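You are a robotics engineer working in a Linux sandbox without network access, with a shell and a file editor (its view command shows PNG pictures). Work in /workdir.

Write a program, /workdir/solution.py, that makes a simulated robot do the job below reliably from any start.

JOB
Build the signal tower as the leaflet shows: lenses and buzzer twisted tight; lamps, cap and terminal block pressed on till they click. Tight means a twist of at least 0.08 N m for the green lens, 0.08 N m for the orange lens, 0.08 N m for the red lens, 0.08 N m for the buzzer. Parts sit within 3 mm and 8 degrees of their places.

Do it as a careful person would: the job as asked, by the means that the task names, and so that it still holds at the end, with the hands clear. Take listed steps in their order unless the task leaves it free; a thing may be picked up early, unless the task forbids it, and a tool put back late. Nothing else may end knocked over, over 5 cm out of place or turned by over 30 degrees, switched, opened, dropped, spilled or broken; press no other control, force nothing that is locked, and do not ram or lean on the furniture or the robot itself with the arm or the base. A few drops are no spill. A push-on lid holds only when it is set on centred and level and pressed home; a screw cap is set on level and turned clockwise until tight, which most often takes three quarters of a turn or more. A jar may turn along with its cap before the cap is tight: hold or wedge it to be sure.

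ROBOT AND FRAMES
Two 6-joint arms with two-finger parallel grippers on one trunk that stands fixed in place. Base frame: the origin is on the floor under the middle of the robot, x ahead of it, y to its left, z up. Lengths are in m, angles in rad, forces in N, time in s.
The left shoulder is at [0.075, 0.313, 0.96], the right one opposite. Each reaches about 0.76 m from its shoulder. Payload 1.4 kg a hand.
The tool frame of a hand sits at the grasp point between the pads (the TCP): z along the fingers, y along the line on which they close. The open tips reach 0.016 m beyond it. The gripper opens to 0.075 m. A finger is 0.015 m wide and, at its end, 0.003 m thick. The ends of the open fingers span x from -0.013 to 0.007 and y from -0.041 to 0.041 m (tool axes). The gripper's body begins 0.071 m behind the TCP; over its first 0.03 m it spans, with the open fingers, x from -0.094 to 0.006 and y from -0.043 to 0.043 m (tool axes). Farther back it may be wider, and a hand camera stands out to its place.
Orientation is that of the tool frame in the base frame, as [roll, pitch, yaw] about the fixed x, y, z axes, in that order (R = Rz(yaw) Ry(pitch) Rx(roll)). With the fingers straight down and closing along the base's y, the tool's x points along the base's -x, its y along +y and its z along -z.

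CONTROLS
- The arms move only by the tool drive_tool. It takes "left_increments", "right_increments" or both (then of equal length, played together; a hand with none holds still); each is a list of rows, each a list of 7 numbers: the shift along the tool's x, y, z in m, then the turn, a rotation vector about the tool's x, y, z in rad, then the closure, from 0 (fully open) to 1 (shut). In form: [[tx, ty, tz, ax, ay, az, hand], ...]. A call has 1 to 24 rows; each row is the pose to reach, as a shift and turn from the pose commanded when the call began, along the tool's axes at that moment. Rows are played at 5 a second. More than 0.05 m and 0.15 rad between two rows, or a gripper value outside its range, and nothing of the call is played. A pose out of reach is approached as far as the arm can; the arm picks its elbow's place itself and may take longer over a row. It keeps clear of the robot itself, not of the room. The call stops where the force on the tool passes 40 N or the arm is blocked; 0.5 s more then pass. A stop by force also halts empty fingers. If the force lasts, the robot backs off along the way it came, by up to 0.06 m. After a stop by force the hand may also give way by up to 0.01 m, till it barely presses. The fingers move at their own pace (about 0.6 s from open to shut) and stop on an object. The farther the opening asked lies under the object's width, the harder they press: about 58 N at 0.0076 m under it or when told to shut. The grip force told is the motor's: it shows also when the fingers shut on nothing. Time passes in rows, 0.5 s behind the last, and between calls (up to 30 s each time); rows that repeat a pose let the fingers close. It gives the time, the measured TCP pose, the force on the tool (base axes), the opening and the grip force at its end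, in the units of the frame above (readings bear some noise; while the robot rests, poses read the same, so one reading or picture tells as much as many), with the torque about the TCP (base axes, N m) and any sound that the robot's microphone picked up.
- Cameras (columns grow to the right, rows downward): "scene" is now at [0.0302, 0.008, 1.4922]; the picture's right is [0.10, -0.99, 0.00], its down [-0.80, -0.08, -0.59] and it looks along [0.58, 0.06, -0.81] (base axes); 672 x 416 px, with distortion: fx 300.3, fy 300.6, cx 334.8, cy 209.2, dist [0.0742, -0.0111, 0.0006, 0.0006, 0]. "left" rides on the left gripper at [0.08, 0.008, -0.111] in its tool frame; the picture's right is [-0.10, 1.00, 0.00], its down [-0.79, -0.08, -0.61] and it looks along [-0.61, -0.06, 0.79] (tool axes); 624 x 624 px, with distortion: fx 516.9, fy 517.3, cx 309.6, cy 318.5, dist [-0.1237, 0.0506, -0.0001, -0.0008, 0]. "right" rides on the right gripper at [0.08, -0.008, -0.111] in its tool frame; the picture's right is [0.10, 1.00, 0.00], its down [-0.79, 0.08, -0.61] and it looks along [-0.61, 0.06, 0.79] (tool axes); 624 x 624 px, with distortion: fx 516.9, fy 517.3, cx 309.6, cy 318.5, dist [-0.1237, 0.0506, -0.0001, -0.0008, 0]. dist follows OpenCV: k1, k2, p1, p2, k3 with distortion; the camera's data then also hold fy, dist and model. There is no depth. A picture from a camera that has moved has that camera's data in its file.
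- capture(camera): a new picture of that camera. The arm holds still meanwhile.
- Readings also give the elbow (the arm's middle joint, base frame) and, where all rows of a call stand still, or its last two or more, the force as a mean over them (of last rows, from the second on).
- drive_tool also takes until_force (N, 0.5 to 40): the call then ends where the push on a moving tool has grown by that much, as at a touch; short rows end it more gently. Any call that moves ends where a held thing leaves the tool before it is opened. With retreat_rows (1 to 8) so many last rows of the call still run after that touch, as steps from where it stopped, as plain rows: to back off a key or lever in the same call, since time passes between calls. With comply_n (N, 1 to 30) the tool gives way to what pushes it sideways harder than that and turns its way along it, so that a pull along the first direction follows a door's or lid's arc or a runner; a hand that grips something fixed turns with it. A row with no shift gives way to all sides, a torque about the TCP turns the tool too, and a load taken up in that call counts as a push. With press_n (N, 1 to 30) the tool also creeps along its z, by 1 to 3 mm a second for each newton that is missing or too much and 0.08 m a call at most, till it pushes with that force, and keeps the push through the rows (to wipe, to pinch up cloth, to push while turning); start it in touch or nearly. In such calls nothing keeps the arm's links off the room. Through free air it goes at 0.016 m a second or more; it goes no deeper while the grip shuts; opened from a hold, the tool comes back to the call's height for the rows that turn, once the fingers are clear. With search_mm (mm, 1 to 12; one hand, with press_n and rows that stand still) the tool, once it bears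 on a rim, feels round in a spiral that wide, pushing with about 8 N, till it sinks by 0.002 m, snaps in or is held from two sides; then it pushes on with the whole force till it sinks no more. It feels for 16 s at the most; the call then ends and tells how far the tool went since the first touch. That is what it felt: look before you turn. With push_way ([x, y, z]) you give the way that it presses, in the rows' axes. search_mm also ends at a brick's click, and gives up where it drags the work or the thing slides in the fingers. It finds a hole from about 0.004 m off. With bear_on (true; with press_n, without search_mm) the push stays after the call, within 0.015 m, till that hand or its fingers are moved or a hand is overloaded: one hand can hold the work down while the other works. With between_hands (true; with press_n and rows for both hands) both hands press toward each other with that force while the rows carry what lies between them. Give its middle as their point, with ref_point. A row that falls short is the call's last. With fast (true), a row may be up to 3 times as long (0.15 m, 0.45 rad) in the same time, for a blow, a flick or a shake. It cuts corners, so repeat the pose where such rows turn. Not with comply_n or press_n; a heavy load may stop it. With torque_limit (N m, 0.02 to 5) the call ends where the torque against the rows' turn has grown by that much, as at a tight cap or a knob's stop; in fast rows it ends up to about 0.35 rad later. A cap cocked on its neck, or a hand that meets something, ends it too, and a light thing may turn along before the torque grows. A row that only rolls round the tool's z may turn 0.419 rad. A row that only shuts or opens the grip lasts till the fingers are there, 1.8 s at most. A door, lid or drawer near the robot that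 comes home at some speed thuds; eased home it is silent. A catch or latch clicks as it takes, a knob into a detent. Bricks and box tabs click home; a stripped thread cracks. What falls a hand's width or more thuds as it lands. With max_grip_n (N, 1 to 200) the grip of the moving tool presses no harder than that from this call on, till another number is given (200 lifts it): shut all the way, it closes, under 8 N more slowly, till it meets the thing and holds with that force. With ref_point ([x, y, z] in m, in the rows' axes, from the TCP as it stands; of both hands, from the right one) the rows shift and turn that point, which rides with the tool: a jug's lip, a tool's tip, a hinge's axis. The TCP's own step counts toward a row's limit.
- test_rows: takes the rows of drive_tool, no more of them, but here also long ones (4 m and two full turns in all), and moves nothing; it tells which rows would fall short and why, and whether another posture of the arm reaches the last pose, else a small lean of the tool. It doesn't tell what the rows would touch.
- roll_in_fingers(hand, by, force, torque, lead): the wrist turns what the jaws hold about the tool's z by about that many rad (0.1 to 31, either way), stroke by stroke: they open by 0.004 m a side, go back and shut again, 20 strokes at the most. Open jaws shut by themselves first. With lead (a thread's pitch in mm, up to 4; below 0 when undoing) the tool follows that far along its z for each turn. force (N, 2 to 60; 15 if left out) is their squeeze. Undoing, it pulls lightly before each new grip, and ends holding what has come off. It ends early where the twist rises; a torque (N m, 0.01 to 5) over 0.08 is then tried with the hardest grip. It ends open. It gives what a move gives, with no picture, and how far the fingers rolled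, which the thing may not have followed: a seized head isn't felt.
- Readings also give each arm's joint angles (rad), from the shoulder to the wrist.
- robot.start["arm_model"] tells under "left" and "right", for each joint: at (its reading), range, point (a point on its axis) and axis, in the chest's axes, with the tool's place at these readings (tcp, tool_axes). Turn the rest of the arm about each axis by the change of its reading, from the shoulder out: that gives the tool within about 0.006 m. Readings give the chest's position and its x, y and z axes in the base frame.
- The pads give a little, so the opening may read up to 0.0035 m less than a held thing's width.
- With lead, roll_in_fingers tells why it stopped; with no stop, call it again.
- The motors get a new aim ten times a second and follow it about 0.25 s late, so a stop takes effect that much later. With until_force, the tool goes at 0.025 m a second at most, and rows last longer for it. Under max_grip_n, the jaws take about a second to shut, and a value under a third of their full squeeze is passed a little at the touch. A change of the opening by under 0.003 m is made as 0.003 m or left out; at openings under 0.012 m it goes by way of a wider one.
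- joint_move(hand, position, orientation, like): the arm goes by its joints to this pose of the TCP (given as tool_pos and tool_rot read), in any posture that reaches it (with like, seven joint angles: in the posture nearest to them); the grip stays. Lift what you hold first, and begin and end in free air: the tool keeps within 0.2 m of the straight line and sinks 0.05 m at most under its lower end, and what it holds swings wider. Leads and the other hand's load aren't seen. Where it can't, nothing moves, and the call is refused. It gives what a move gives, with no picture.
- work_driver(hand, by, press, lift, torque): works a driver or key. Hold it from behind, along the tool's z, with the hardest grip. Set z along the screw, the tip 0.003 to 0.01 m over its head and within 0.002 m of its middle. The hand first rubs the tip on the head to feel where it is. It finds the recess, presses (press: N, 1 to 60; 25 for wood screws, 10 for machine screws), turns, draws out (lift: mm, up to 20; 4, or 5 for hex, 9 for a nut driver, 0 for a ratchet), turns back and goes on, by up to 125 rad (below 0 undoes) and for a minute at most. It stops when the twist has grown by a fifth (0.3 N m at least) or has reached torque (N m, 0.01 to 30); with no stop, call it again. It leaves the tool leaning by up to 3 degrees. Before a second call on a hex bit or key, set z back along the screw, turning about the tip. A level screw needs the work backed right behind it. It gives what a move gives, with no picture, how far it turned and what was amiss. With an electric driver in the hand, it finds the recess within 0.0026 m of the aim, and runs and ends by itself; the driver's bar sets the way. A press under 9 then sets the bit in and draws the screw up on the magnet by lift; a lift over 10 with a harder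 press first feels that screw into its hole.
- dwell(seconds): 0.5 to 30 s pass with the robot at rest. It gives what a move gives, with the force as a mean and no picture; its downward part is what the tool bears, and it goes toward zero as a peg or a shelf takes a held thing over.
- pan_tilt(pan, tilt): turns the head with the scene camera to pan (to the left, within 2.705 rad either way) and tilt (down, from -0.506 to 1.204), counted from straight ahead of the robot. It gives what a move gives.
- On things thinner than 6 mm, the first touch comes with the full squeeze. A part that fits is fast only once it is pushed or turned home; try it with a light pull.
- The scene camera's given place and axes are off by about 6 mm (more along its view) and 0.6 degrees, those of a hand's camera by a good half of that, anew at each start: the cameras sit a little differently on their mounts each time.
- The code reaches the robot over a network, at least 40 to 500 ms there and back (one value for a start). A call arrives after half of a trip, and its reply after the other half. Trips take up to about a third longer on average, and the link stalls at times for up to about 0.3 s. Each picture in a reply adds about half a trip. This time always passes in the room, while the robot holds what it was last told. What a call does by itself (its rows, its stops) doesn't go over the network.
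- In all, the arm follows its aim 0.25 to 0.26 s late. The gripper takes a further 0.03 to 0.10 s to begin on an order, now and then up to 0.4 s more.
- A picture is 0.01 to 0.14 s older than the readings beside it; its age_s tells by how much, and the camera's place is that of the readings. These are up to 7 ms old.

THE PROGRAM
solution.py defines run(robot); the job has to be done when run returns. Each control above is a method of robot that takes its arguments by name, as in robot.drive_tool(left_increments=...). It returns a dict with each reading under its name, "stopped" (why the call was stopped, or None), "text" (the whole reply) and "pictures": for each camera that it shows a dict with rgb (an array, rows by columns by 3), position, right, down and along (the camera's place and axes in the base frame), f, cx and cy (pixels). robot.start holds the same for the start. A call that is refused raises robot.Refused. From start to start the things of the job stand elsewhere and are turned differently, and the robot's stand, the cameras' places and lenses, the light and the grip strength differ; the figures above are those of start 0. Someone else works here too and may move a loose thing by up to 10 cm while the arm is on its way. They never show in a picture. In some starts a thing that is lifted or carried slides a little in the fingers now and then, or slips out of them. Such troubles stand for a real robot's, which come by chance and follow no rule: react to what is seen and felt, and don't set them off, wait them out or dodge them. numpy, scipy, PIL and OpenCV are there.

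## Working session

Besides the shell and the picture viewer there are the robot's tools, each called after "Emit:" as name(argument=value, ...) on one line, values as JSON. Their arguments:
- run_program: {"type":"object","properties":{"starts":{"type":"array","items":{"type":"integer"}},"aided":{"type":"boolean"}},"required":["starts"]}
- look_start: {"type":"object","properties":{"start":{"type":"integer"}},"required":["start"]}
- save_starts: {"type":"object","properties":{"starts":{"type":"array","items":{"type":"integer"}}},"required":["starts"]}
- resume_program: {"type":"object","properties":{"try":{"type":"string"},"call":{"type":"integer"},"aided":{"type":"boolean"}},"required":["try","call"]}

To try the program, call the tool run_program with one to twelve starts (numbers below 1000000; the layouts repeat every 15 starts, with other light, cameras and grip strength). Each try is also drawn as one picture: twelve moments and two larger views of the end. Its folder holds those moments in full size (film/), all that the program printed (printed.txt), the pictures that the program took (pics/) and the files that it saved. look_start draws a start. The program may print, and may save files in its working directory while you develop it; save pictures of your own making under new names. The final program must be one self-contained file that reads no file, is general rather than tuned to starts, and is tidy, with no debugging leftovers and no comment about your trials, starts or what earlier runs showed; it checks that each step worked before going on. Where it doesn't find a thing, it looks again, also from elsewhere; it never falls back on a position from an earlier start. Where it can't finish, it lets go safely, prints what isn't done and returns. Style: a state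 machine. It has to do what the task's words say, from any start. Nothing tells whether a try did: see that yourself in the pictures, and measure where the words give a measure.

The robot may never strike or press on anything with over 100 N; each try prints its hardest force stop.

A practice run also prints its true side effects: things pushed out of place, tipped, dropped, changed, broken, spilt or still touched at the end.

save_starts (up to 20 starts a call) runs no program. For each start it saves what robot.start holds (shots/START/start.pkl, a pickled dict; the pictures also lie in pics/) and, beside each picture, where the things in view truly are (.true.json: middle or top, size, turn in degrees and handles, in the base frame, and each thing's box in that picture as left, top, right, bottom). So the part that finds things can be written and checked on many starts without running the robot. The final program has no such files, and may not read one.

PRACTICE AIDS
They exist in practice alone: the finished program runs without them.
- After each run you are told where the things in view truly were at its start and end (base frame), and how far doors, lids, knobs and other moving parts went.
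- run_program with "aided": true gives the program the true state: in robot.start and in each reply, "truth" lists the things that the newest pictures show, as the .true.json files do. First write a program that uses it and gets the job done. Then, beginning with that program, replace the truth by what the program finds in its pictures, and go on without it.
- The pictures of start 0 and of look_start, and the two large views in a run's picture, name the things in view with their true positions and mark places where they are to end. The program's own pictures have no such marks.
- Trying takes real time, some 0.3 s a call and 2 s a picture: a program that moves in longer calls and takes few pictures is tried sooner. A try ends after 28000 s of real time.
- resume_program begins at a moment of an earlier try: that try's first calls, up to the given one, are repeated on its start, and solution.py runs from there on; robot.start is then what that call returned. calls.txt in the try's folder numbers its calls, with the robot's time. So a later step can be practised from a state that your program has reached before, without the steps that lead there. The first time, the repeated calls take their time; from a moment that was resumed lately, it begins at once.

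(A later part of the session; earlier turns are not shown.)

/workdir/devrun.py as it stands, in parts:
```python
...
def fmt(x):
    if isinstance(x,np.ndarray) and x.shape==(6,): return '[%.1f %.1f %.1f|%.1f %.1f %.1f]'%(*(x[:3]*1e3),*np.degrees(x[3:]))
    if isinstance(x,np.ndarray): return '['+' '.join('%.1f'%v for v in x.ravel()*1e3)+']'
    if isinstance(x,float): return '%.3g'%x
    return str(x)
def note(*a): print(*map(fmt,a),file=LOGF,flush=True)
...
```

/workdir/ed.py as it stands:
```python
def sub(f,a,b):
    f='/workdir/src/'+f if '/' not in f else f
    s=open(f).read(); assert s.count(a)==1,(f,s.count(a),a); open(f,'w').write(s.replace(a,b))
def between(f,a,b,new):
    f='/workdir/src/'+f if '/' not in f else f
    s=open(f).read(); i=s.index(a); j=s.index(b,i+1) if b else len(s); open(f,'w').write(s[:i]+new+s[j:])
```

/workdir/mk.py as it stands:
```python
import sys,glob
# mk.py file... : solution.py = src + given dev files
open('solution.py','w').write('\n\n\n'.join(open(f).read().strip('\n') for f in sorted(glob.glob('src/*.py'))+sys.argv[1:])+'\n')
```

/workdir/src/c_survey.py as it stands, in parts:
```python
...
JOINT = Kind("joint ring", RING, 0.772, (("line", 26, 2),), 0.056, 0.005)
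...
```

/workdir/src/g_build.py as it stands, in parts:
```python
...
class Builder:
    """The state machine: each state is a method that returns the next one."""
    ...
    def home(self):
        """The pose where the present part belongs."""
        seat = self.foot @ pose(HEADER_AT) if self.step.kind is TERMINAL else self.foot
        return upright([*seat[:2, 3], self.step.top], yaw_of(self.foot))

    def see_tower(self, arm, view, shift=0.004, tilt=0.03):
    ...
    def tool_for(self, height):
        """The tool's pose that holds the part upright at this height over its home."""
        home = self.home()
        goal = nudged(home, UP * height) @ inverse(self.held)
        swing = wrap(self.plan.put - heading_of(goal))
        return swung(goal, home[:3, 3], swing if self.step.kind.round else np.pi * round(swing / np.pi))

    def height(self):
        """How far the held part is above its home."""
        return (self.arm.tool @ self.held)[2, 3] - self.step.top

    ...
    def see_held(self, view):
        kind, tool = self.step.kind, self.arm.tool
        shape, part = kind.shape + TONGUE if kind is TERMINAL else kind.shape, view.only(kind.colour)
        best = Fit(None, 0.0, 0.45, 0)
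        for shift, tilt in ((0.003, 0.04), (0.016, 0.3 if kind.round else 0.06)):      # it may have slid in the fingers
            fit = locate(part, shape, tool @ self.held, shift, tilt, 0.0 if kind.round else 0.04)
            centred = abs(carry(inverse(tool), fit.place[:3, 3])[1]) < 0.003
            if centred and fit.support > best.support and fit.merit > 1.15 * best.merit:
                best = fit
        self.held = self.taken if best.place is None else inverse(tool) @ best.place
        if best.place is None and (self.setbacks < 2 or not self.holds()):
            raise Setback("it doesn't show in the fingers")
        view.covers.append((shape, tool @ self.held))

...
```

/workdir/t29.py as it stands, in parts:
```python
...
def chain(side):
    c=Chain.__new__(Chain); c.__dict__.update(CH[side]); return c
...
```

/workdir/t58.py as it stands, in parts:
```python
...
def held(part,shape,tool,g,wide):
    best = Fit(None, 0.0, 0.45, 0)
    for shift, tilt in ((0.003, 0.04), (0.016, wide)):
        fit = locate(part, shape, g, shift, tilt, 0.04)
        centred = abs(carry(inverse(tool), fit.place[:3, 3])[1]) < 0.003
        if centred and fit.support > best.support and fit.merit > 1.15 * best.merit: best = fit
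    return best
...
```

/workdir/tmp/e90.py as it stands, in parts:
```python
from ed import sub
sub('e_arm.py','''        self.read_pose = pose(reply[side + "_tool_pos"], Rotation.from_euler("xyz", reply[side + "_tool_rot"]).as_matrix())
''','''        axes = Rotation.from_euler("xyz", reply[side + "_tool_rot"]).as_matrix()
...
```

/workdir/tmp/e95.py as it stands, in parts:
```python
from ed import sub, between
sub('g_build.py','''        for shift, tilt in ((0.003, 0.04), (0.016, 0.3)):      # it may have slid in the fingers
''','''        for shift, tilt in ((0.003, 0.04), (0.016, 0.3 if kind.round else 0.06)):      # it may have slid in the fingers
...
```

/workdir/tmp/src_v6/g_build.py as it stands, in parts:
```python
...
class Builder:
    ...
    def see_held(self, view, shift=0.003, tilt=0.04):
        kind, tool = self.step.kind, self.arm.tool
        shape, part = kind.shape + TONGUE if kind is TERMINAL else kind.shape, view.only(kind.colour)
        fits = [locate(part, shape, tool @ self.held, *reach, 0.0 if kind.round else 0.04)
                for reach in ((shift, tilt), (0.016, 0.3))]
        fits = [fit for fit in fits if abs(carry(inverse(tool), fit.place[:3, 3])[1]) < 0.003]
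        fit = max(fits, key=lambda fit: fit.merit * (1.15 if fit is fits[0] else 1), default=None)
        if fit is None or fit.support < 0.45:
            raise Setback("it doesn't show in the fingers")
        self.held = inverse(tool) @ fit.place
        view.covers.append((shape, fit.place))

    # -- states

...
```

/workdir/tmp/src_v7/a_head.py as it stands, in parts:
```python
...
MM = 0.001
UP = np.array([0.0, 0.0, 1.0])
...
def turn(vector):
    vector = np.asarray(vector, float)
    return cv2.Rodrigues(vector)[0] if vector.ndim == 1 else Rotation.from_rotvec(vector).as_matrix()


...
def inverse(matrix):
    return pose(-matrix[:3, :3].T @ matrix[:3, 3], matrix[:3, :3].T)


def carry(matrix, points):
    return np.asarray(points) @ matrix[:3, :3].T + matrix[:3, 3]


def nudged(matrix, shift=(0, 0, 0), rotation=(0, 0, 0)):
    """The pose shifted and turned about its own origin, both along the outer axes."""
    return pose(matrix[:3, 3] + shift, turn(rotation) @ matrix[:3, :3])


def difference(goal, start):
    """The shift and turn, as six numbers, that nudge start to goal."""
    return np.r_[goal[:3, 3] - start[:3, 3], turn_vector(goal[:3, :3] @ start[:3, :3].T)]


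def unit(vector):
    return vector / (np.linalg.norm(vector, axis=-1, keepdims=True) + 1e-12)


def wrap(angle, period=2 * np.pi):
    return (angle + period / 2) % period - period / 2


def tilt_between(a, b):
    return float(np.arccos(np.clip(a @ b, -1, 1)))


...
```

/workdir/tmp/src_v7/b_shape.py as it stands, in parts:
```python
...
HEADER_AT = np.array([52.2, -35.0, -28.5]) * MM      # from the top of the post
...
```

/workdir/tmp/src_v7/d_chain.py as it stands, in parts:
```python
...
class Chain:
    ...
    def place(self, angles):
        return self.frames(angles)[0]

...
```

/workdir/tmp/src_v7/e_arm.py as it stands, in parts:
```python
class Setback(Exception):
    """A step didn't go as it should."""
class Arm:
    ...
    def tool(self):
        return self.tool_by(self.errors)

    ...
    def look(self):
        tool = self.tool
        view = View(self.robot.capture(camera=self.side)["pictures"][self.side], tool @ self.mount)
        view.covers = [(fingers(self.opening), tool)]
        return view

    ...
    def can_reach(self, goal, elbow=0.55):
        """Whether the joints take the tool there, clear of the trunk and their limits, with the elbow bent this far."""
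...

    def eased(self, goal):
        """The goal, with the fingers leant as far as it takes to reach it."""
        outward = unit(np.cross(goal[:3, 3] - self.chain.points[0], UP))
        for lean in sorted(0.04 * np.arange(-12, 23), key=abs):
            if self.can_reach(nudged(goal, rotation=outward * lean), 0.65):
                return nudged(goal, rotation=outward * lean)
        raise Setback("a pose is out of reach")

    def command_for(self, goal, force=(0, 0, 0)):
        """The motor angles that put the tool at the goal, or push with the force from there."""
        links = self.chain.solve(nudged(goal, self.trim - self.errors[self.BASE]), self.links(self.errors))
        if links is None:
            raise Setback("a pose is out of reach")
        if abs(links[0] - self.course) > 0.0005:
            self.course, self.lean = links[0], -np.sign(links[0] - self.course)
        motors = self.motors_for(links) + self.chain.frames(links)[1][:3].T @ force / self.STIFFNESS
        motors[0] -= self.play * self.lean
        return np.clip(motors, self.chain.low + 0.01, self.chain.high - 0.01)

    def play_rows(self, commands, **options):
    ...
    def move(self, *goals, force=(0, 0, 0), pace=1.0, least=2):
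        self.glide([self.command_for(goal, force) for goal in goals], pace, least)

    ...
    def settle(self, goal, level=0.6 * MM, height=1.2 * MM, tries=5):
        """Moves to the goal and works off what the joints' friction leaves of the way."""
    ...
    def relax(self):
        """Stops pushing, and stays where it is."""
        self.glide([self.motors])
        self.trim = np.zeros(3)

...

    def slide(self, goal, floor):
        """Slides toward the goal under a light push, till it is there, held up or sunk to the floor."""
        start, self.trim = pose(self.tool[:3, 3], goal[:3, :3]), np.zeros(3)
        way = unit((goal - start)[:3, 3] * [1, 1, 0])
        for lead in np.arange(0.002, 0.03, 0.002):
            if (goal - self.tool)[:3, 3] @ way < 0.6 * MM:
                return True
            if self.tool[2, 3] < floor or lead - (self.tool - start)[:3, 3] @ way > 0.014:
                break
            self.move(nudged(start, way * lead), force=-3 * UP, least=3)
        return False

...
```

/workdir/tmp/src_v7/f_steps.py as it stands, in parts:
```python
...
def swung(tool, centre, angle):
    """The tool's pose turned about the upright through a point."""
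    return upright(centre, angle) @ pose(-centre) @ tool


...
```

Emit:
run_program(starts=[124,73,109,118,60], aided=true)

```text
start 124: the program ran to its end; ended at 256 s after 133 calls; force stops 0; side effects: tower terminal is still touched; picture: runs/038_start124/film.png
truly, at the start (base frame, m): tower foot middle [0.422, 0.141, 0.765], turned 67.0 degrees; joint ring middle [0.407, -0.098, 0.769], turned -107.0 degrees; joint ring middle [0.356, -0.266, 0.769], turned -107.0 degrees; joint ring middle [0.483, -0.121, 0.769], turned -107.0 degrees; joint ring middle [0.433, -0.289, 0.769], turned -107.0 degrees; green lamp middle [0.397, 0.518, 0.774], turned -97.0 degrees; green lens middle [0.54, 0.324, 0.781], turned -97.0 degrees; orange lamp middle [0.376, 0.344, 0.774], turned -97.0 degrees; orange lens middle [0.466, 0.421, 0.781], turned -97.0 degrees; red lamp middle [0.386, 0.431, 0.774], turned -97.0 degrees; red lens middle [0.561, 0.498, 0.781], turned -97.0 degrees; buzzer middle [0.565, -0.145, 0.776], turned -107.0 degrees; tower cap middle [0.514, -0.314, 0.767], turned -107.0 degrees; terminal block middle [0.382, -0.182, 0.765], turned -107.0 degrees; tower fittings board middle [0.458, -0.205, 0.753], turned -107.0 degrees; tower parts board middle [0.466, 0.421, 0.75], turned -97.0 degrees
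truly, at the end (base frame, m): tower foot middle [0.422, 0.141, 0.765], turned 67.0 degrees; joint ring middle [0.407, -0.098, 0.769], turned -107.0 degrees; joint ring middle [0.356, -0.266, 0.769], turned -107.0 degrees; joint ring middle [0.483, -0.121, 0.769], turned -107.0 degrees; joint ring middle [0.433, -0.289, 0.769], turned -107.0 degrees; green lamp middle [0.397, 0.518, 0.774], turned -97.0 degrees; green lens middle [0.54, 0.324, 0.781], turned -97.0 degrees; orange lamp middle [0.376, 0.344, 0.774], turned -97.0 degrees; orange lens middle [0.466, 0.421, 0.781], turned -97.0 degrees; red lamp middle [0.386, 0.431, 0.774], turned -97.0 degrees; red lens middle [0.561, 0.498, 0.781], turned -97.0 degrees; tower cap middle [0.514, -0.314, 0.767], turned -107.0 degrees; terminal block middle [0.473, 0.175, 0.777], turned -112.0 degrees; tower parts board middle [0.466, 0.421, 0.75], turned -97.0 degrees; signal tower leaflet middle [0.78, 0.211, 0.873], turned -84.0 degrees; tower fittings board middle [0.458, -0.205, 0.753], turned -107.0 degrees
terminal block: row 1 steps farther than a row can; nothing moved
terminal block: it isn't home
terminal block: row 1 steps farther than a row can; nothing moved
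terminal block: it isn't home
Not done: terminal block

start 73: the program ran to its end; ended at 166 s after 85 calls; force stops 0; side effects: tower terminal is still touched; picture: runs/038_start73/film.png
truly, at the start (base frame, m): tower foot middle [0.57, 0.03, 0.765], turned 36.0 degrees; joint ring middle [0.464, -0.145, 0.769], turned -113.0 degrees; joint ring middle [0.394, -0.306, 0.769], turned -113.0 degrees; joint ring middle [0.538, -0.177, 0.769], turned -113.0 degrees; joint ring middle [0.468, -0.338, 0.769], turned -113.0 degrees; green lamp middle [0.421, 0.371, 0.774], turned -79.0 degrees; green lens middle [0.617, 0.231, 0.781], turned -79.0 degrees; orange lamp middle [0.455, 0.199, 0.774], turned -79.0 degrees; orange lens middle [0.517, 0.3, 0.781], turned -79.0 degrees; red lamp middle [0.438, 0.285, 0.774], turned -79.0 degrees; red lens middle [0.583, 0.403, 0.781], turned -79.0 degrees; buzzer middle [0.615, -0.21, 0.776], turned -113.0 degrees; tower cap middle [0.545, -0.372, 0.767], turned -113.0 degrees; terminal block middle [0.429, -0.225, 0.765], turned -113.0 degrees; tower parts board middle [0.517, 0.3, 0.75], turned -79.0 degrees; tower fittings board middle [0.502, -0.257, 0.753], turned -113.0 degrees
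truly, at the end (base frame, m): tower foot middle [0.57, 0.03, 0.765], turned 36.0 degrees; joint ring middle [0.464, -0.145, 0.769], turned -113.0 degrees; joint ring middle [0.538, -0.177, 0.769], turned -113.0 degrees; green lamp middle [0.421, 0.371, 0.774], turned -79.0 degrees; green lens middle [0.617, 0.231, 0.781], turned -79.0 degrees; orange lamp middle [0.455, 0.199, 0.774], turned -79.0 degrees; orange lens middle [0.517, 0.3, 0.781], turned -79.0 degrees; red lamp middle [0.438, 0.285, 0.774], turned -79.0 degrees; red lens middle [0.583, 0.403, 0.781], turned -79.0 degrees; buzzer middle [0.615, -0.21, 0.776], turned -113.0 degrees; tower cap middle [0.545, -0.372, 0.767], turned -113.0 degrees; terminal block middle [0.632, 0.033, 0.775], turned -142.0 degrees; signal tower leaflet middle [0.826, -0.093, 0.873], turned -80.0 degrees; tower parts board middle [0.517, 0.3, 0.75], turned -79.0 degrees; tower fittings board middle [0.502, -0.257, 0.753], turned -113.0 degrees
terminal block: row 1 steps farther than a row can; nothing moved
terminal block: it isn't home
terminal block: row 1 steps farther than a row can; nothing moved
terminal block: it isn't home
Not done: terminal block

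start 109: the program ran to its end; ended at 138 s after 46 calls; force stops 0; side effects: none; picture: runs/038_start109/film.png
truly, at the start (base frame, m): tower foot middle [0.422, 0.141, 0.765], turned 67.0 degrees; joint ring middle [0.407, -0.098, 0.769], turned -107.0 degrees; joint ring middle [0.356, -0.266, 0.769], turned -107.0 degrees; joint ring middle [0.483, -0.121, 0.769], turned -107.0 degrees; joint ring middle [0.433, -0.289, 0.769], turned -107.0 degrees; green lamp middle [0.397, 0.518, 0.774], turned -97.0 degrees; green lens middle [0.54, 0.324, 0.781], turned -97.0 degrees; orange lamp middle [0.376, 0.344, 0.774], turned -97.0 degrees; orange lens middle [0.466, 0.421, 0.781], turned -97.0 degrees; red lamp middle [0.386, 0.431, 0.774], turned -97.0 degrees; red lens middle [0.561, 0.498, 0.781], turned -97.0 degrees; buzzer middle [0.565, -0.145, 0.776], turned -107.0 degrees; tower cap middle [0.514, -0.314, 0.767], turned -107.0 degrees; terminal block middle [0.382, -0.182, 0.765], turned -107.0 degrees; tower parts board middle [0.466, 0.421, 0.75], turned -97.0 degrees; tower fittings board middle [0.458, -0.205, 0.753], turned -107.0 degrees
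truly, at the end (base frame, m): tower foot middle [0.364, 0.153, 0.765], turned 79.0 degrees; joint ring middle [0.407, -0.098, 0.769], turned -107.0 degrees; joint ring middle [0.356, -0.266, 0.769], turned -107.0 degrees; joint ring middle [0.483, -0.121, 0.769], turned -107.0 degrees; joint ring middle [0.433, -0.289, 0.769], turned -107.0 degrees; green lamp middle [0.397, 0.518, 0.774], turned -97.0 degrees; green lens middle [0.54, 0.324, 0.781], turned -97.0 degrees; orange lamp middle [0.376, 0.344, 0.774], turned -97.0 degrees; orange lens middle [0.466, 0.421, 0.781], turned -97.0 degrees; red lamp middle [0.386, 0.431, 0.774], turned -97.0 degrees; red lens middle [0.561, 0.498, 0.781], turned -97.0 degrees; buzzer middle [0.565, -0.145, 0.776], turned -107.0 degrees; tower cap middle [0.514, -0.314, 0.767], turned -107.0 degrees; terminal block middle [0.382, -0.182, 0.765], turned -107.0 degrees; tower fittings board middle [0.458, -0.205, 0.753], turned -107.0 degrees; tower parts board middle [0.466, 0.421, 0.75], turned -97.0 degrees
terminal block: a pose is out of reach
terminal block: a pose is out of reach
terminal block: a pose is out of reach
terminal block: a pose is out of reach
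terminal block: a pose is out of reach
terminal block: a pose is out of reach
terminal block: a pose is out of reach
terminal block: a pose is out of reach
Not done: terminal block

start 118: the program ran to its end; ended at 187 s after 91 calls; force stops 0; side effects: tower terminal is still touched; picture: runs/038_start118/film.png
truly, at the start (base frame, m): tower foot middle [0.57, 0.03, 0.765], turned 36.0 degrees; joint ring middle [0.464, -0.145, 0.769], turned -113.0 degrees; joint ring middle [0.394, -0.306, 0.769], turned -113.0 degrees; joint ring middle [0.538, -0.177, 0.769], turned -113.0 degrees; joint ring middle [0.468, -0.338, 0.769], turned -113.0 degrees; green lamp middle [0.421, 0.371, 0.774], turned -79.0 degrees; green lens middle [0.617, 0.231, 0.781], turned -79.0 degrees; orange lamp middle [0.455, 0.199, 0.774], turned -79.0 degrees; orange lens middle [0.517, 0.3, 0.781], turned -79.0 degrees; red lamp middle [0.438, 0.285, 0.774], turned -79.0 degrees; red lens middle [0.583, 0.403, 0.781], turned -79.0 degrees; buzzer middle [0.615, -0.21, 0.776], turned -113.0 degrees; tower cap middle [0.545, -0.372, 0.767], turned -113.0 degrees; terminal block middle [0.429, -0.225, 0.765], turned -113.0 degrees; tower parts board middle [0.517, 0.3, 0.75], turned -79.0 degrees; tower fittings board middle [0.502, -0.257, 0.753], turned -113.0 degrees
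truly, at the end (base frame, m): tower foot middle [0.57, 0.03, 0.765], turned 36.0 degrees; joint ring middle [0.464, -0.145, 0.769], turned -113.0 degrees; joint ring middle [0.538, -0.177, 0.769], turned -113.0 degrees; green lamp middle [0.421, 0.371, 0.774], turned -79.0 degrees; green lens middle [0.617, 0.231, 0.781], turned -79.0 degrees; orange lamp middle [0.455, 0.199, 0.774], turned -79.0 degrees; orange lens middle [0.517, 0.3, 0.781], turned -79.0 degrees; red lamp middle [0.438, 0.285, 0.774], turned -79.0 degrees; red lens middle [0.583, 0.403, 0.781], turned -79.0 degrees; buzzer middle [0.615, -0.21, 0.776], turned -113.0 degrees; tower cap middle [0.545, -0.372, 0.767], turned -113.0 degrees; terminal block middle [0.631, 0.032, 0.777], turned -145.0 degrees; signal tower leaflet middle [0.826, -0.093, 0.873], turned -80.0 degrees; tower parts board middle [0.517, 0.3, 0.75], turned -79.0 degrees; tower fittings board middle [0.502, -0.257, 0.753], turned -113.0 degrees
terminal block: row 1 steps farther than a row can; nothing moved
terminal block: it isn't home
terminal block: row 1 steps farther than a row can; nothing moved
terminal block: it isn't home
Not done: terminal block

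start 60: the program ran to its end; ended at 160 s after 86 calls; force stops 0; side effects: none; picture: runs/038_start60/film.png
truly, at the start (base frame, m): tower foot middle [0.528, 0.088, 0.765], turned 159.0 degrees; joint ring middle [0.44, -0.107, 0.769], turned -76.0 degrees; joint ring middle [0.483, -0.278, 0.769], turned -76.0 degrees; joint ring middle [0.517, -0.088, 0.769], turned -76.0 degrees; joint ring middle [0.561, -0.258, 0.769], turned -76.0 degrees; green lamp middle [0.474, 0.488, 0.774], turned -84.0 degrees; green lens middle [0.657, 0.33, 0.781], turned -84.0 degrees; orange lamp middle [0.492, 0.313, 0.774], turned -84.0 degrees; orange lens middle [0.563, 0.409, 0.781], turned -84.0 degrees; red lamp middle [0.483, 0.4, 0.774], turned -84.0 degrees; red lens middle [0.638, 0.505, 0.781], turned -84.0 degrees; buzzer middle [0.6, -0.067, 0.776], turned -76.0 degrees; tower cap middle [0.643, -0.238, 0.767], turned -76.0 degrees; terminal block middle [0.461, -0.192, 0.765], turned -76.0 degrees; tower fittings board middle [0.539, -0.173, 0.753], turned -76.0 degrees; tower parts board middle [0.563, 0.409, 0.75], turned -84.0 degrees
truly, at the end (base frame, m): tower foot middle [0.528, 0.088, 0.765], turned 160.0 degrees; joint ring middle [0.44, -0.107, 0.769], turned -76.0 degrees; joint ring middle [0.483, -0.278, 0.769], turned -76.0 degrees; joint ring middle [0.517, -0.088, 0.769], turned -76.0 degrees; joint ring middle [0.561, -0.258, 0.769], turned -76.0 degrees; green lamp middle [0.474, 0.488, 0.774], turned -84.0 degrees; green lens middle [0.657, 0.33, 0.781], turned -84.0 degrees; orange lamp middle [0.492, 0.313, 0.774], turned -84.0 degrees; orange lens middle [0.563, 0.409, 0.781], turned -84.0 degrees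; red lamp middle [0.483, 0.4, 0.774], turned -84.0 degrees; red lens middle [0.638, 0.505, 0.781], turned -84.0 degrees; buzzer middle [0.6, -0.067, 0.776], turned -76.0 degrees; tower cap middle [0.643, -0.238, 0.767], turned -76.0 degrees; terminal block middle [0.491, 0.138, 0.768], turned -20.0 degrees; tower parts board middle [0.563, 0.409, 0.75], turned -84.0 degrees; tower fittings board middle [0.539, -0.173, 0.753], turned -76.0 degrees
The tower is built.
```

```bash
cd /workdir && for s in 124 73 118 60; do echo == $s; grep ">>" runs/038_start$s/dev.txt | cut -c1-150; done; cat runs/038_start109/dev.txt | grep -v "stops so" | cut -c1-150 | head -50
```

```text
== 124
   >> over [-0.5 -0.5 11.5|-0.2 0.4 -0.7] F [-1.0, 1.0, -1.0] TRUE [0.4 0.8 11.0] tilt 0 yaw 2 
   >> down [-1.2 0.7 5.9|-0.0 0.7 -0.3] F [1.0, 0.0, 3.0] TRUE [0.4 0.8 6.0] tilt 0 yaw 2 
   >> slide True [-0.9 -0.4 5.1|0.4 1.1 -0.3] F [-1.0, 2.0, 4.0] TRUE [0.4 0.8 6.0] tilt 1 yaw 2 
   >> slide False [-3.9 0.4 6.0|-1.3 -2.9 0.2] F [6.0, -0.0, -1.0] TRUE [-0.9 1.4 6.0] tilt 4 yaw 3 
   >> slide False [0.4 0.0 4.4|1.3 3.0 -0.4] F [-7.0, 2.0, 6.0] TRUE [0.4 0.8 6.0] tilt 3 yaw 2 
   >> push 3 [-1.1 0.8 5.0|0.3 0.2 -0.4] F [2.0, -1.0, 5.0] TRUE [0.4 0.8 6.0] tilt 0 yaw 2 
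   >> over [0.3 -0.3 10.7|0.1 0.1 0.1] F [-9.0, 4.0, 1.0] TRUE [1.3 1.1 11.0] tilt 0 yaw 1 
   >> down [-1.2 0.6 5.4|0.3 0.6 0.1] F [-3.0, 1.0, 3.0] TRUE [0.4 0.8 6.0] tilt 0 yaw 1 
   >> slide True [-0.6 -0.4 5.3|0.8 1.8 -0.1] F [-6.0, 2.0, 5.0] TRUE [0.4 0.8 6.0] tilt 1 yaw 1 
   >> slide False [-4.0 -0.1 5.9|-1.1 -2.7 0.3] F [6.0, -2.0, 0.0] TRUE [-0.9 1.4 6.0] tilt 4 yaw 2 
   >> slide False [-1.3 0.7 0.7|0.4 1.0 -0.2] F [-2.0, 1.0, 3.0] TRUE [0.4 0.8 1.0] tilt 0 yaw 1 
   >> push 3 [-1.5 0.3 0.5|0.2 0.3 -0.1] F [2.0, -1.0, 3.0] TRUE [0.4 0.8 1.0] tilt 0 yaw 1 
== 73
   >> over [0.6 -0.4 13.7|0.5 0.7 -0.4] F [-3.0, 1.0, 0.0] TRUE [1.9 0.6 13.0] tilt 0 yaw 1 
   >> push 3 [-1.0 0.4 4.3|0.3 0.3 0.1] F [1.0, 0.0, 4.0] TRUE [1.1 1.2 6.0] tilt 0 yaw 2 
   >> over [-0.2 -0.1 10.7|-0.1 0.6 0.1] F [-1.0, -0.0, -1.0] TRUE [1.1 1.2 10.0] tilt 0 yaw 2 
   >> push 3 [-1.8 0.7 4.3|0.4 0.9 0.1] F [-3.0, 1.0, 3.0] TRUE [-0.3 1.0 6.0] tilt 0 yaw 2 
== 118
   >> over [-0.7 0.3 10.6|0.1 0.5 0.3] F [0.0, -1.0, -0.0] TRUE [1.1 1.2 10.0] tilt 0 yaw 0 
   >> push 3 [-2.1 0.5 -0.1|-0.0 1.0 -0.0] F [-5.0, 0.0, 2.0] TRUE [0.3 1.8 1.0] tilt 1 yaw -1 
   >> over [-0.5 -0.4 10.5|0.3 0.4 0.4] F [-4.0, 1.0, 1.0] TRUE [1.3 -0.2 10.0] tilt 0 yaw 0 
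   >> down [1.6 -1.1 6.0|0.0 -0.3 0.1] F [-1.0, 0.0, 3.0] TRUE [3.5 -0.5 8.0] tilt 1 yaw -1 
   >> slide True [0.3 0.5 6.6|-0.1 -0.7 0.1] F [4.0, -1.0, 2.0] TRUE [2.7 0.0 8.0] tilt 1 yaw -1 
   >> slide False [-2.3 1.4 3.9|0.2 0.0 0.1] F [1.0, -0.0, 1.0] TRUE [-0.3 1.0 5.0] tilt 1 yaw -1 
   >> slide False [-2.3 1.4 3.9|0.2 0.0 0.1] F [1.0, -0.0, 1.0] TRUE [-0.3 1.0 5.0] tilt 1 yaw -1 
   >> push 3 [-1.8 1.4 -0.2|0.2 0.2 0.2] F [-3.0, -0.0, 2.0] TRUE [1.1 1.2 1.0] tilt 0 yaw -1 
== 60
   >> over [-0.1 -0.2 10.6|-0.3 0.3 -0.1] F [-1.0, 0.0, 2.0] TRUE [2.0 -1.8 10.0] tilt 0 yaw 1 
   >> down [-0.8 -0.2 6.9|-0.1 -0.1 -0.0] F [-3.0, 0.0, 6.0] TRUE [1.1 -2.1 7.0] tilt 1 yaw 1 
   >> slide True [-8.4 0.3 8.8|0.0 -1.1 -0.0] F [3.0, 0.0, 1.0] TRUE [-5.0 -0.6 8.0] tilt 2 yaw 0 
   >> slide False [-2.0 -0.3 2.9|0.0 1.3 -0.1] F [-0.0, 0.0, 1.0] TRUE [0.3 -0.7 2.0] tilt 0 yaw 0 
   >> push 3 [-1.8 -0.3 1.3|0.1 0.5 -0.1] F [-1.0, -0.0, 3.0] TRUE [1.3 -0.3 1.0] tilt 0 yaw 0 
   >> push 9 [-3.0 -0.6 -0.1|-0.0 0.8 -0.1] F [-1.0, 1.0, 8.0] TRUE [1.3 -0.3 1.0] tilt 0 yaw 0 
   >> after [-1.5 0.2 1.2|0.1 0.4 0.3] F [2.0, 0.0, -1.0] TRUE [0.3 -0.7 0.0] tilt 0 yaw 0 heard: snap
## start 0 terminal block call 0 foot [0.0 0.0]
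## survey 0 terminal block call 4 foot [0.0 0.0]
  scene pic 1
## calibrate 0 terminal block call 6 foot [419.5 143.9]
  fit 0 find_fingers [0.0 -1.8 -5.2|-0.1 0.2 0.1] sup 0.95 sc 0.82 n 228 0.3s
  fit 1 see_tower [0.7 -2.5 -5.8|-0.3 0.7 -0.0] sup 0.92 sc 0.72 n 310 0.9s
  fit 2 see_tower [-58.2 16.2 1.8|0.5 0.8 -0.0] sup 0.94 sc 0.71 n 341 0.9s
  REJECT left dz 1.78 tilt 0.937
  fit 3 see_tower [0.5 -5.1 1.4|-0.5 0.3 0.0] sup 0.96 sc 0.73 n 358 1.2s
  fit 4 see_tower [0.3 1.7 -0.1|0.4 0.2 0.0] sup 0.97 sc 0.72 n 391 0.6s
## calibrate 0 terminal block call 18 foot [364.1 155.1]
  XX calibrate 0 terminal block Setback('a pose is out of reach')
## recover 0 terminal block call 18 foot [364.1 155.1]
## survey 0 terminal block call 20 foot [364.1 155.1]
  scene pic 7
## calibrate 0 terminal block call 22 foot [366.6 157.3]
  XX calibrate 0 terminal block Setback('a pose is out of reach')
## recover 0 terminal block call 22 foot [366.6 157.3]
## survey 0 terminal block call 24 foot [366.6 157.3]
  scene pic 8
## calibrate 0 terminal block call 26 foot [360.3 156.1]
  XX calibrate 0 terminal block Setback('a pose is out of reach')
## recover 0 terminal block call 26 foot [360.3 156.1]
## survey 0 terminal block call 28 foot [360.3 156.1]
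  scene pic 9
## calibrate 0 terminal block call 30 foot [360.0 155.0]
  XX calibrate 0 terminal block Setback('a pose is out of reach')
## recover 0 terminal block call 30 foot [360.0 155.0]
## survey 0 terminal block call 32 foot [360.0 155.0]
  scene pic 10
## calibrate 0 terminal block call 34 foot [365.3 157.3]
  XX calibrate 0 terminal block Setback('a pose is out of reach')
## recover 0 terminal block call 34 foot [365.3 157.3]
## survey 0 terminal block call 36 foot [365.3 157.3]
  scene pic 11
## calibrate 0 terminal block call 38 foot [365.6 157.2]
  XX calibrate 0 terminal block Setback('a pose is out of reach')
## recover 0 terminal block call 38 foot [365.6 157.2]
## survey 0 terminal block call 40 foot [365.6 157.2]
  scene pic 12
## calibrate 0 terminal block call 42 foot [360.3 156.1]
  XX calibrate 0 terminal block Setback('a pose is out of reach')
## recover 0 terminal block call 42 foot [360.3 156.1]
## survey 0 terminal block call 44 foot [360.3 156.1]
  scene pic 13
## calibrate 0 terminal block call 46 foot [360.0 155.0]
  XX calibrate 0 terminal block Setback('a pose is out of reach')
left off [0.2, 0.2, -0.3, -0.8, 1.3, 1.0] gain [0.1, 0.1, -0.1, -0.0, -0.4, 0.2] play 0.00149
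right off [0.0, 0.0, 0.0, 0.0, 0.0, 0.0] gain [0.0, 0.0, 0.0, 0.0, 0.0, 0.0] play 0.002
END done 0
```

```bash
cd /workdir && cat > tmp/e96.py <<'E'
from ed import sub, between
sub('g_build.py','''            centred = abs(carry(inverse(tool), fit.place[:3, 3])[1]) < 0.003
            if centred and fit.support > best.support and fit.merit > 1.15 * best.merit:
''','''            held = inverse(tool) @ fit.place
            likely = abs(held[1, 3]) < 0.003 and (kind.round or tilt_between(held[:3, 2], self.taken[:3, 2]) < 0.1)
            if likely and fit.support > best.support and fit.merit > 1.15 * best.merit:
''')
between('e_arm.py','    def eased(self','    def command_for','''    def eased(self, goal):
        """The goal, with the fingers leant, and if need be turned, as far as it takes to reach it."""
        outward = unit(np.cross(goal[:3, 3] - self.chain.points[0], UP))
        for swing, lean in itertools.product((0, 0.3, -0.3, 0.6, -0.6), sorted(0.04 * np.arange(-12, 23), key=abs)):
            option = nudged(nudged(goal, rotation=outward * lean), rotation=UP * swing)
            if self.can_reach(option, 0.65):
                return option
        raise Setback("a pose is out of reach")

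''')
sub('e_arm.py','''    def slide(self, goal, floor):''','''    def rock(self, goal, centre):
        """Rocks what it holds to and fro under a light push, so that it slips into a narrow seat."""
        waves = np.sin(np.linspace(0, 2 * np.pi, 48)[:, None] * [4, 5, 3])
        self.trim = np.zeros(3)
        with suppress(Setback):
            self.play_rows([self.command_for(nudged(swung(goal, centre, 0.07 * z), (0.003 * x, 0.003 * y, 0)), -4 * UP)
                            for x, y, z in waves])

    def slide(self, goal, floor):''')
E
PYTHONPATH=. python3 tmp/e96.py
cat > exp9.py <<'E'
def hs(b,tag):
    a=b.arm; r=b.robot.last; s=a.side; h=turn(UP*b.plan.put).T
    d=difference(a.tool@b.held,b.tool_for(0)@b.held)
    T={t['name']:t for t in b.robot.capture(camera=s).get('truth',[])}
    if 'tower foot' in T: b.tfoot=T['tower foot']
    tr=''; z=9
    if 'terminal block' in T:
        f=b.tfoot; k=T['terminal block']; home=np.array(f['centre'])+turn(UP*np.radians(f['yaw']))@HEADER_AT; home[2]=0.768; z=(k['centre'][2]-0.768)*1e3
        tr='TRUE %s tilt %s yaw %.0f footyaw %.0f'%(fmt(h@(np.array(k['centre'])-home)),k['tilt'],np.degrees(wrap(np.radians(k['yaw']-f['yaw']),np.pi)),f['yaw'])
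    note('   >>',tag,np.r_[h@d[:3],h@d[3:]],tr,a.heard); return z
def seat(self):
    step,arm=self.step,self.arm; h=turn(UP*self.plan.put); tf=self.tool_for; c=self.home()[:3,3]
    for x,y,w in ((0,0,0),(0,0,2.5),(0,0,-2.5),(0,1.2,0),(0,-1.2,0),(1.5,0.8,1.5),(-1.5,-0.8,-1.5),(3,0,1),(-3,0,-1)):
        T=lambda z: nudged(swung(tf(z),c,np.radians(w)),h@[x*MM,y*MM,0])
        arm.heard=''; arm.settle(T(0.011)); arm.move(T(0.004),pace=0.3,least=5); arm.move(T(self.height()-0.002),force=-3*UP,least=4)
        if hs(self,'down %s'%((x,y,w),))>2:
            arm.rock(T(self.height()-0.001),c); hs(self,'      rock')
        if 'snap' in arm.heard: break
        arm.relax(); arm.move(tf(0.02),pace=0.5,least=5)
        view=arm.look(); self.see_held(view); self.see_tower(arm,view)
Builder.seat=seat
def PREP(b):
    b.steps=b.steps[:1]; b.ATTEMPTS=2
    k=b.needed; b.needed=lambda kind: max(k(kind), 4 if kind is JOINT else 1)
    b.give_up=lambda: None
E
python3 mk.py devrun.py exp9.py && python3 -c "import solution"
```

```text
(no output)
```

Emit:
run_program(starts=[124,73,109,60], aided=true)

```text
start 124: the program ran to its end; ended at 381 s after 170 calls; force stops 0; side effects: tower terminal is still touched; picture: runs/039_start124/film.png
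truly, at the start (base frame, m): tower foot middle [0.422, 0.141, 0.765], turned 67.0 degrees; joint ring middle [0.407, -0.098, 0.769], turned -107.0 degrees; joint ring middle [0.356, -0.266, 0.769], turned -107.0 degrees; joint ring middle [0.483, -0.121, 0.769], turned -107.0 degrees; joint ring middle [0.433, -0.289, 0.769], turned -107.0 degrees; green lamp middle [0.397, 0.518, 0.774], turned -97.0 degrees; green lens middle [0.54, 0.324, 0.781], turned -97.0 degrees; orange lamp middle [0.376, 0.344, 0.774], turned -97.0 degrees; orange lens middle [0.466, 0.421, 0.781], turned -97.0 degrees; red lamp middle [0.386, 0.431, 0.774], turned -97.0 degrees; red lens middle [0.561, 0.498, 0.781], turned -97.0 degrees; buzzer middle [0.565, -0.145, 0.776], turned -107.0 degrees; tower cap middle [0.514, -0.314, 0.767], turned -107.0 degrees; terminal block middle [0.382, -0.182, 0.765], turned -107.0 degrees; tower fittings board middle [0.458, -0.205, 0.753], turned -107.0 degrees; tower parts board middle [0.466, 0.421, 0.75], turned -97.0 degrees
truly, at the end (base frame, m): tower foot middle [0.423, 0.137, 0.765], turned 71.0 degrees; joint ring middle [0.407, -0.098, 0.769], turned -107.0 degrees; joint ring middle [0.356, -0.266, 0.769], turned -107.0 degrees; joint ring middle [0.483, -0.121, 0.769], turned -107.0 degrees; joint ring middle [0.433, -0.289, 0.769], turned -107.0 degrees; green lamp middle [0.397, 0.518, 0.774], turned -97.0 degrees; green lens middle [0.54, 0.324, 0.781], turned -97.0 degrees; orange lamp middle [0.376, 0.344, 0.774], turned -97.0 degrees; orange lens middle [0.466, 0.421, 0.781], turned -97.0 degrees; red lamp middle [0.386, 0.431, 0.774], turned -97.0 degrees; red lens middle [0.561, 0.498, 0.781], turned -97.0 degrees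; tower cap middle [0.514, -0.314, 0.767], turned -107.0 degrees; terminal block middle [0.471, 0.176, 0.786], turned -107.0 degrees; tower parts board middle [0.466, 0.421, 0.75], turned -97.0 degrees; signal tower leaflet middle [0.78, 0.211, 0.873], turned -84.0 degrees; tower fittings board middle [0.458, -0.205, 0.753], turned -107.0 degrees
Not done: terminal block

start 73: the program ran to its end; ended at 343 s after 164 calls; force stops 0; side effects: tower terminal is still touched; picture: runs/039_start73/film.png
truly, at the start (base frame, m): tower foot middle [0.57, 0.03, 0.765], turned 36.0 degrees; joint ring middle [0.464, -0.145, 0.769], turned -113.0 degrees; joint ring middle [0.394, -0.306, 0.769], turned -113.0 degrees; joint ring middle [0.538, -0.177, 0.769], turned -113.0 degrees; joint ring middle [0.468, -0.338, 0.769], turned -113.0 degrees; green lamp middle [0.421, 0.371, 0.774], turned -79.0 degrees; green lens middle [0.617, 0.231, 0.781], turned -79.0 degrees; orange lamp middle [0.455, 0.199, 0.774], turned -79.0 degrees; orange lens middle [0.517, 0.3, 0.781], turned -79.0 degrees; red lamp middle [0.438, 0.285, 0.774], turned -79.0 degrees; red lens middle [0.583, 0.403, 0.781], turned -79.0 degrees; buzzer middle [0.615, -0.21, 0.776], turned -113.0 degrees; tower cap middle [0.545, -0.372, 0.767], turned -113.0 degrees; terminal block middle [0.429, -0.225, 0.765], turned -113.0 degrees; tower parts board middle [0.517, 0.3, 0.75], turned -79.0 degrees; tower fittings board middle [0.502, -0.257, 0.753], turned -113.0 degrees
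truly, at the end (base frame, m): tower foot middle [0.57, 0.028, 0.765], turned 40.0 degrees; joint ring middle [0.464, -0.145, 0.769], turned -113.0 degrees; joint ring middle [0.538, -0.177, 0.769], turned -113.0 degrees; green lamp middle [0.421, 0.371, 0.774], turned -79.0 degrees; green lens middle [0.617, 0.231, 0.781], turned -79.0 degrees; orange lamp middle [0.455, 0.199, 0.774], turned -79.0 degrees; orange lens middle [0.517, 0.3, 0.781], turned -79.0 degrees; red lamp middle [0.438, 0.285, 0.774], turned -79.0 degrees; red lens middle [0.583, 0.403, 0.781], turned -79.0 degrees; buzzer middle [0.615, -0.21, 0.776], turned -113.0 degrees; tower cap middle [0.545, -0.372, 0.767], turned -113.0 degrees; terminal block middle [0.628, 0.034, 0.777], turned -139.0 degrees; signal tower leaflet middle [0.826, -0.093, 0.873], turned -80.0 degrees; tower parts board middle [0.517, 0.3, 0.75], turned -79.0 degrees; tower fittings board middle [0.502, -0.257, 0.753], turned -113.0 degrees
Not done: terminal block

start 109: the program ran to its end; ended at 263 s after 108 calls; force stops 0; side effects: tower terminal is still touched; picture: runs/039_start109/film.png
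truly, at the start (base frame, m): tower foot middle [0.422, 0.141, 0.765], turned 67.0 degrees; joint ring middle [0.407, -0.098, 0.769], turned -107.0 degrees; joint ring middle [0.356, -0.266, 0.769], turned -107.0 degrees; joint ring middle [0.483, -0.121, 0.769], turned -107.0 degrees; joint ring middle [0.433, -0.289, 0.769], turned -107.0 degrees; green lamp middle [0.397, 0.518, 0.774], turned -97.0 degrees; green lens middle [0.54, 0.324, 0.781], turned -97.0 degrees; orange lamp middle [0.376, 0.344, 0.774], turned -97.0 degrees; orange lens middle [0.466, 0.421, 0.781], turned -97.0 degrees; red lamp middle [0.386, 0.431, 0.774], turned -97.0 degrees; red lens middle [0.561, 0.498, 0.781], turned -97.0 degrees; buzzer middle [0.565, -0.145, 0.776], turned -107.0 degrees; tower cap middle [0.514, -0.314, 0.767], turned -107.0 degrees; terminal block middle [0.382, -0.182, 0.765], turned -107.0 degrees; tower parts board middle [0.466, 0.421, 0.75], turned -97.0 degrees; tower fittings board middle [0.458, -0.205, 0.753], turned -107.0 degrees
truly, at the end (base frame, m): tower foot middle [0.42, 0.141, 0.765], turned 63.0 degrees; joint ring middle [0.407, -0.098, 0.769], turned -107.0 degrees; joint ring middle [0.356, -0.266, 0.769], turned -107.0 degrees; joint ring middle [0.483, -0.121, 0.769], turned -107.0 degrees; joint ring middle [0.433, -0.289, 0.769], turned -107.0 degrees; green lamp middle [0.397, 0.518, 0.774], turned -97.0 degrees; green lens middle [0.54, 0.324, 0.781], turned -97.0 degrees; orange lamp middle [0.376, 0.344, 0.774], turned -97.0 degrees; orange lens middle [0.466, 0.421, 0.781], turned -97.0 degrees; red lamp middle [0.386, 0.431, 0.774], turned -97.0 degrees; red lens middle [0.561, 0.498, 0.781], turned -97.0 degrees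; buzzer middle [0.565, -0.145, 0.776], turned -107.0 degrees; tower cap middle [0.514, -0.314, 0.767], turned -107.0 degrees; terminal block middle [0.474, 0.173, 0.768], turned -117.0 degrees; tower parts board middle [0.466, 0.421, 0.75], turned -97.0 degrees; signal tower leaflet middle [0.78, 0.211, 0.873], turned -84.0 degrees
Not done: terminal block

start 60: the program ran to its end; ended at 339 s after 171 calls; force stops 0; side effects: tower terminal is still touched; picture: runs/039_start60/film.png
truly, at the start (base frame, m): tower foot middle [0.528, 0.088, 0.765], turned 159.0 degrees; joint ring middle [0.44, -0.107, 0.769], turned -76.0 degrees; joint ring middle [0.483, -0.278, 0.769], turned -76.0 degrees; joint ring middle [0.517, -0.088, 0.769], turned -76.0 degrees; joint ring middle [0.561, -0.258, 0.769], turned -76.0 degrees; green lamp middle [0.474, 0.488, 0.774], turned -84.0 degrees; green lens middle [0.657, 0.33, 0.781], turned -84.0 degrees; orange lamp middle [0.492, 0.313, 0.774], turned -84.0 degrees; orange lens middle [0.563, 0.409, 0.781], turned -84.0 degrees; red lamp middle [0.483, 0.4, 0.774], turned -84.0 degrees; red lens middle [0.638, 0.505, 0.781], turned -84.0 degrees; buzzer middle [0.6, -0.067, 0.776], turned -76.0 degrees; tower cap middle [0.643, -0.238, 0.767], turned -76.0 degrees; terminal block middle [0.461, -0.192, 0.765], turned -76.0 degrees; tower fittings board middle [0.539, -0.173, 0.753], turned -76.0 degrees; tower parts board middle [0.563, 0.409, 0.75], turned -84.0 degrees
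truly, at the end (base frame, m): tower foot middle [0.526, 0.088, 0.765], turned 164.0 degrees; joint ring middle [0.44, -0.107, 0.769], turned -76.0 degrees; joint ring middle [0.483, -0.278, 0.769], turned -76.0 degrees; joint ring middle [0.517, -0.088, 0.769], turned -76.0 degrees; joint ring middle [0.561, -0.258, 0.769], turned -76.0 degrees; green lens middle [0.657, 0.33, 0.781], turned -84.0 degrees; red lamp middle [0.483, 0.4, 0.774], turned -84.0 degrees; buzzer middle [0.6, -0.067, 0.776], turned -76.0 degrees; tower cap middle [0.643, -0.238, 0.767], turned -76.0 degrees; terminal block middle [0.485, 0.136, 0.784], turned -16.0 degrees; tower parts board middle [0.563, 0.409, 0.75], turned -84.0 degrees; tower fittings board middle [0.539, -0.173, 0.753], turned -76.0 degrees; signal tower leaflet middle [0.861, 0.069, 0.873], turned -91.0 degrees
Not done: terminal block
```

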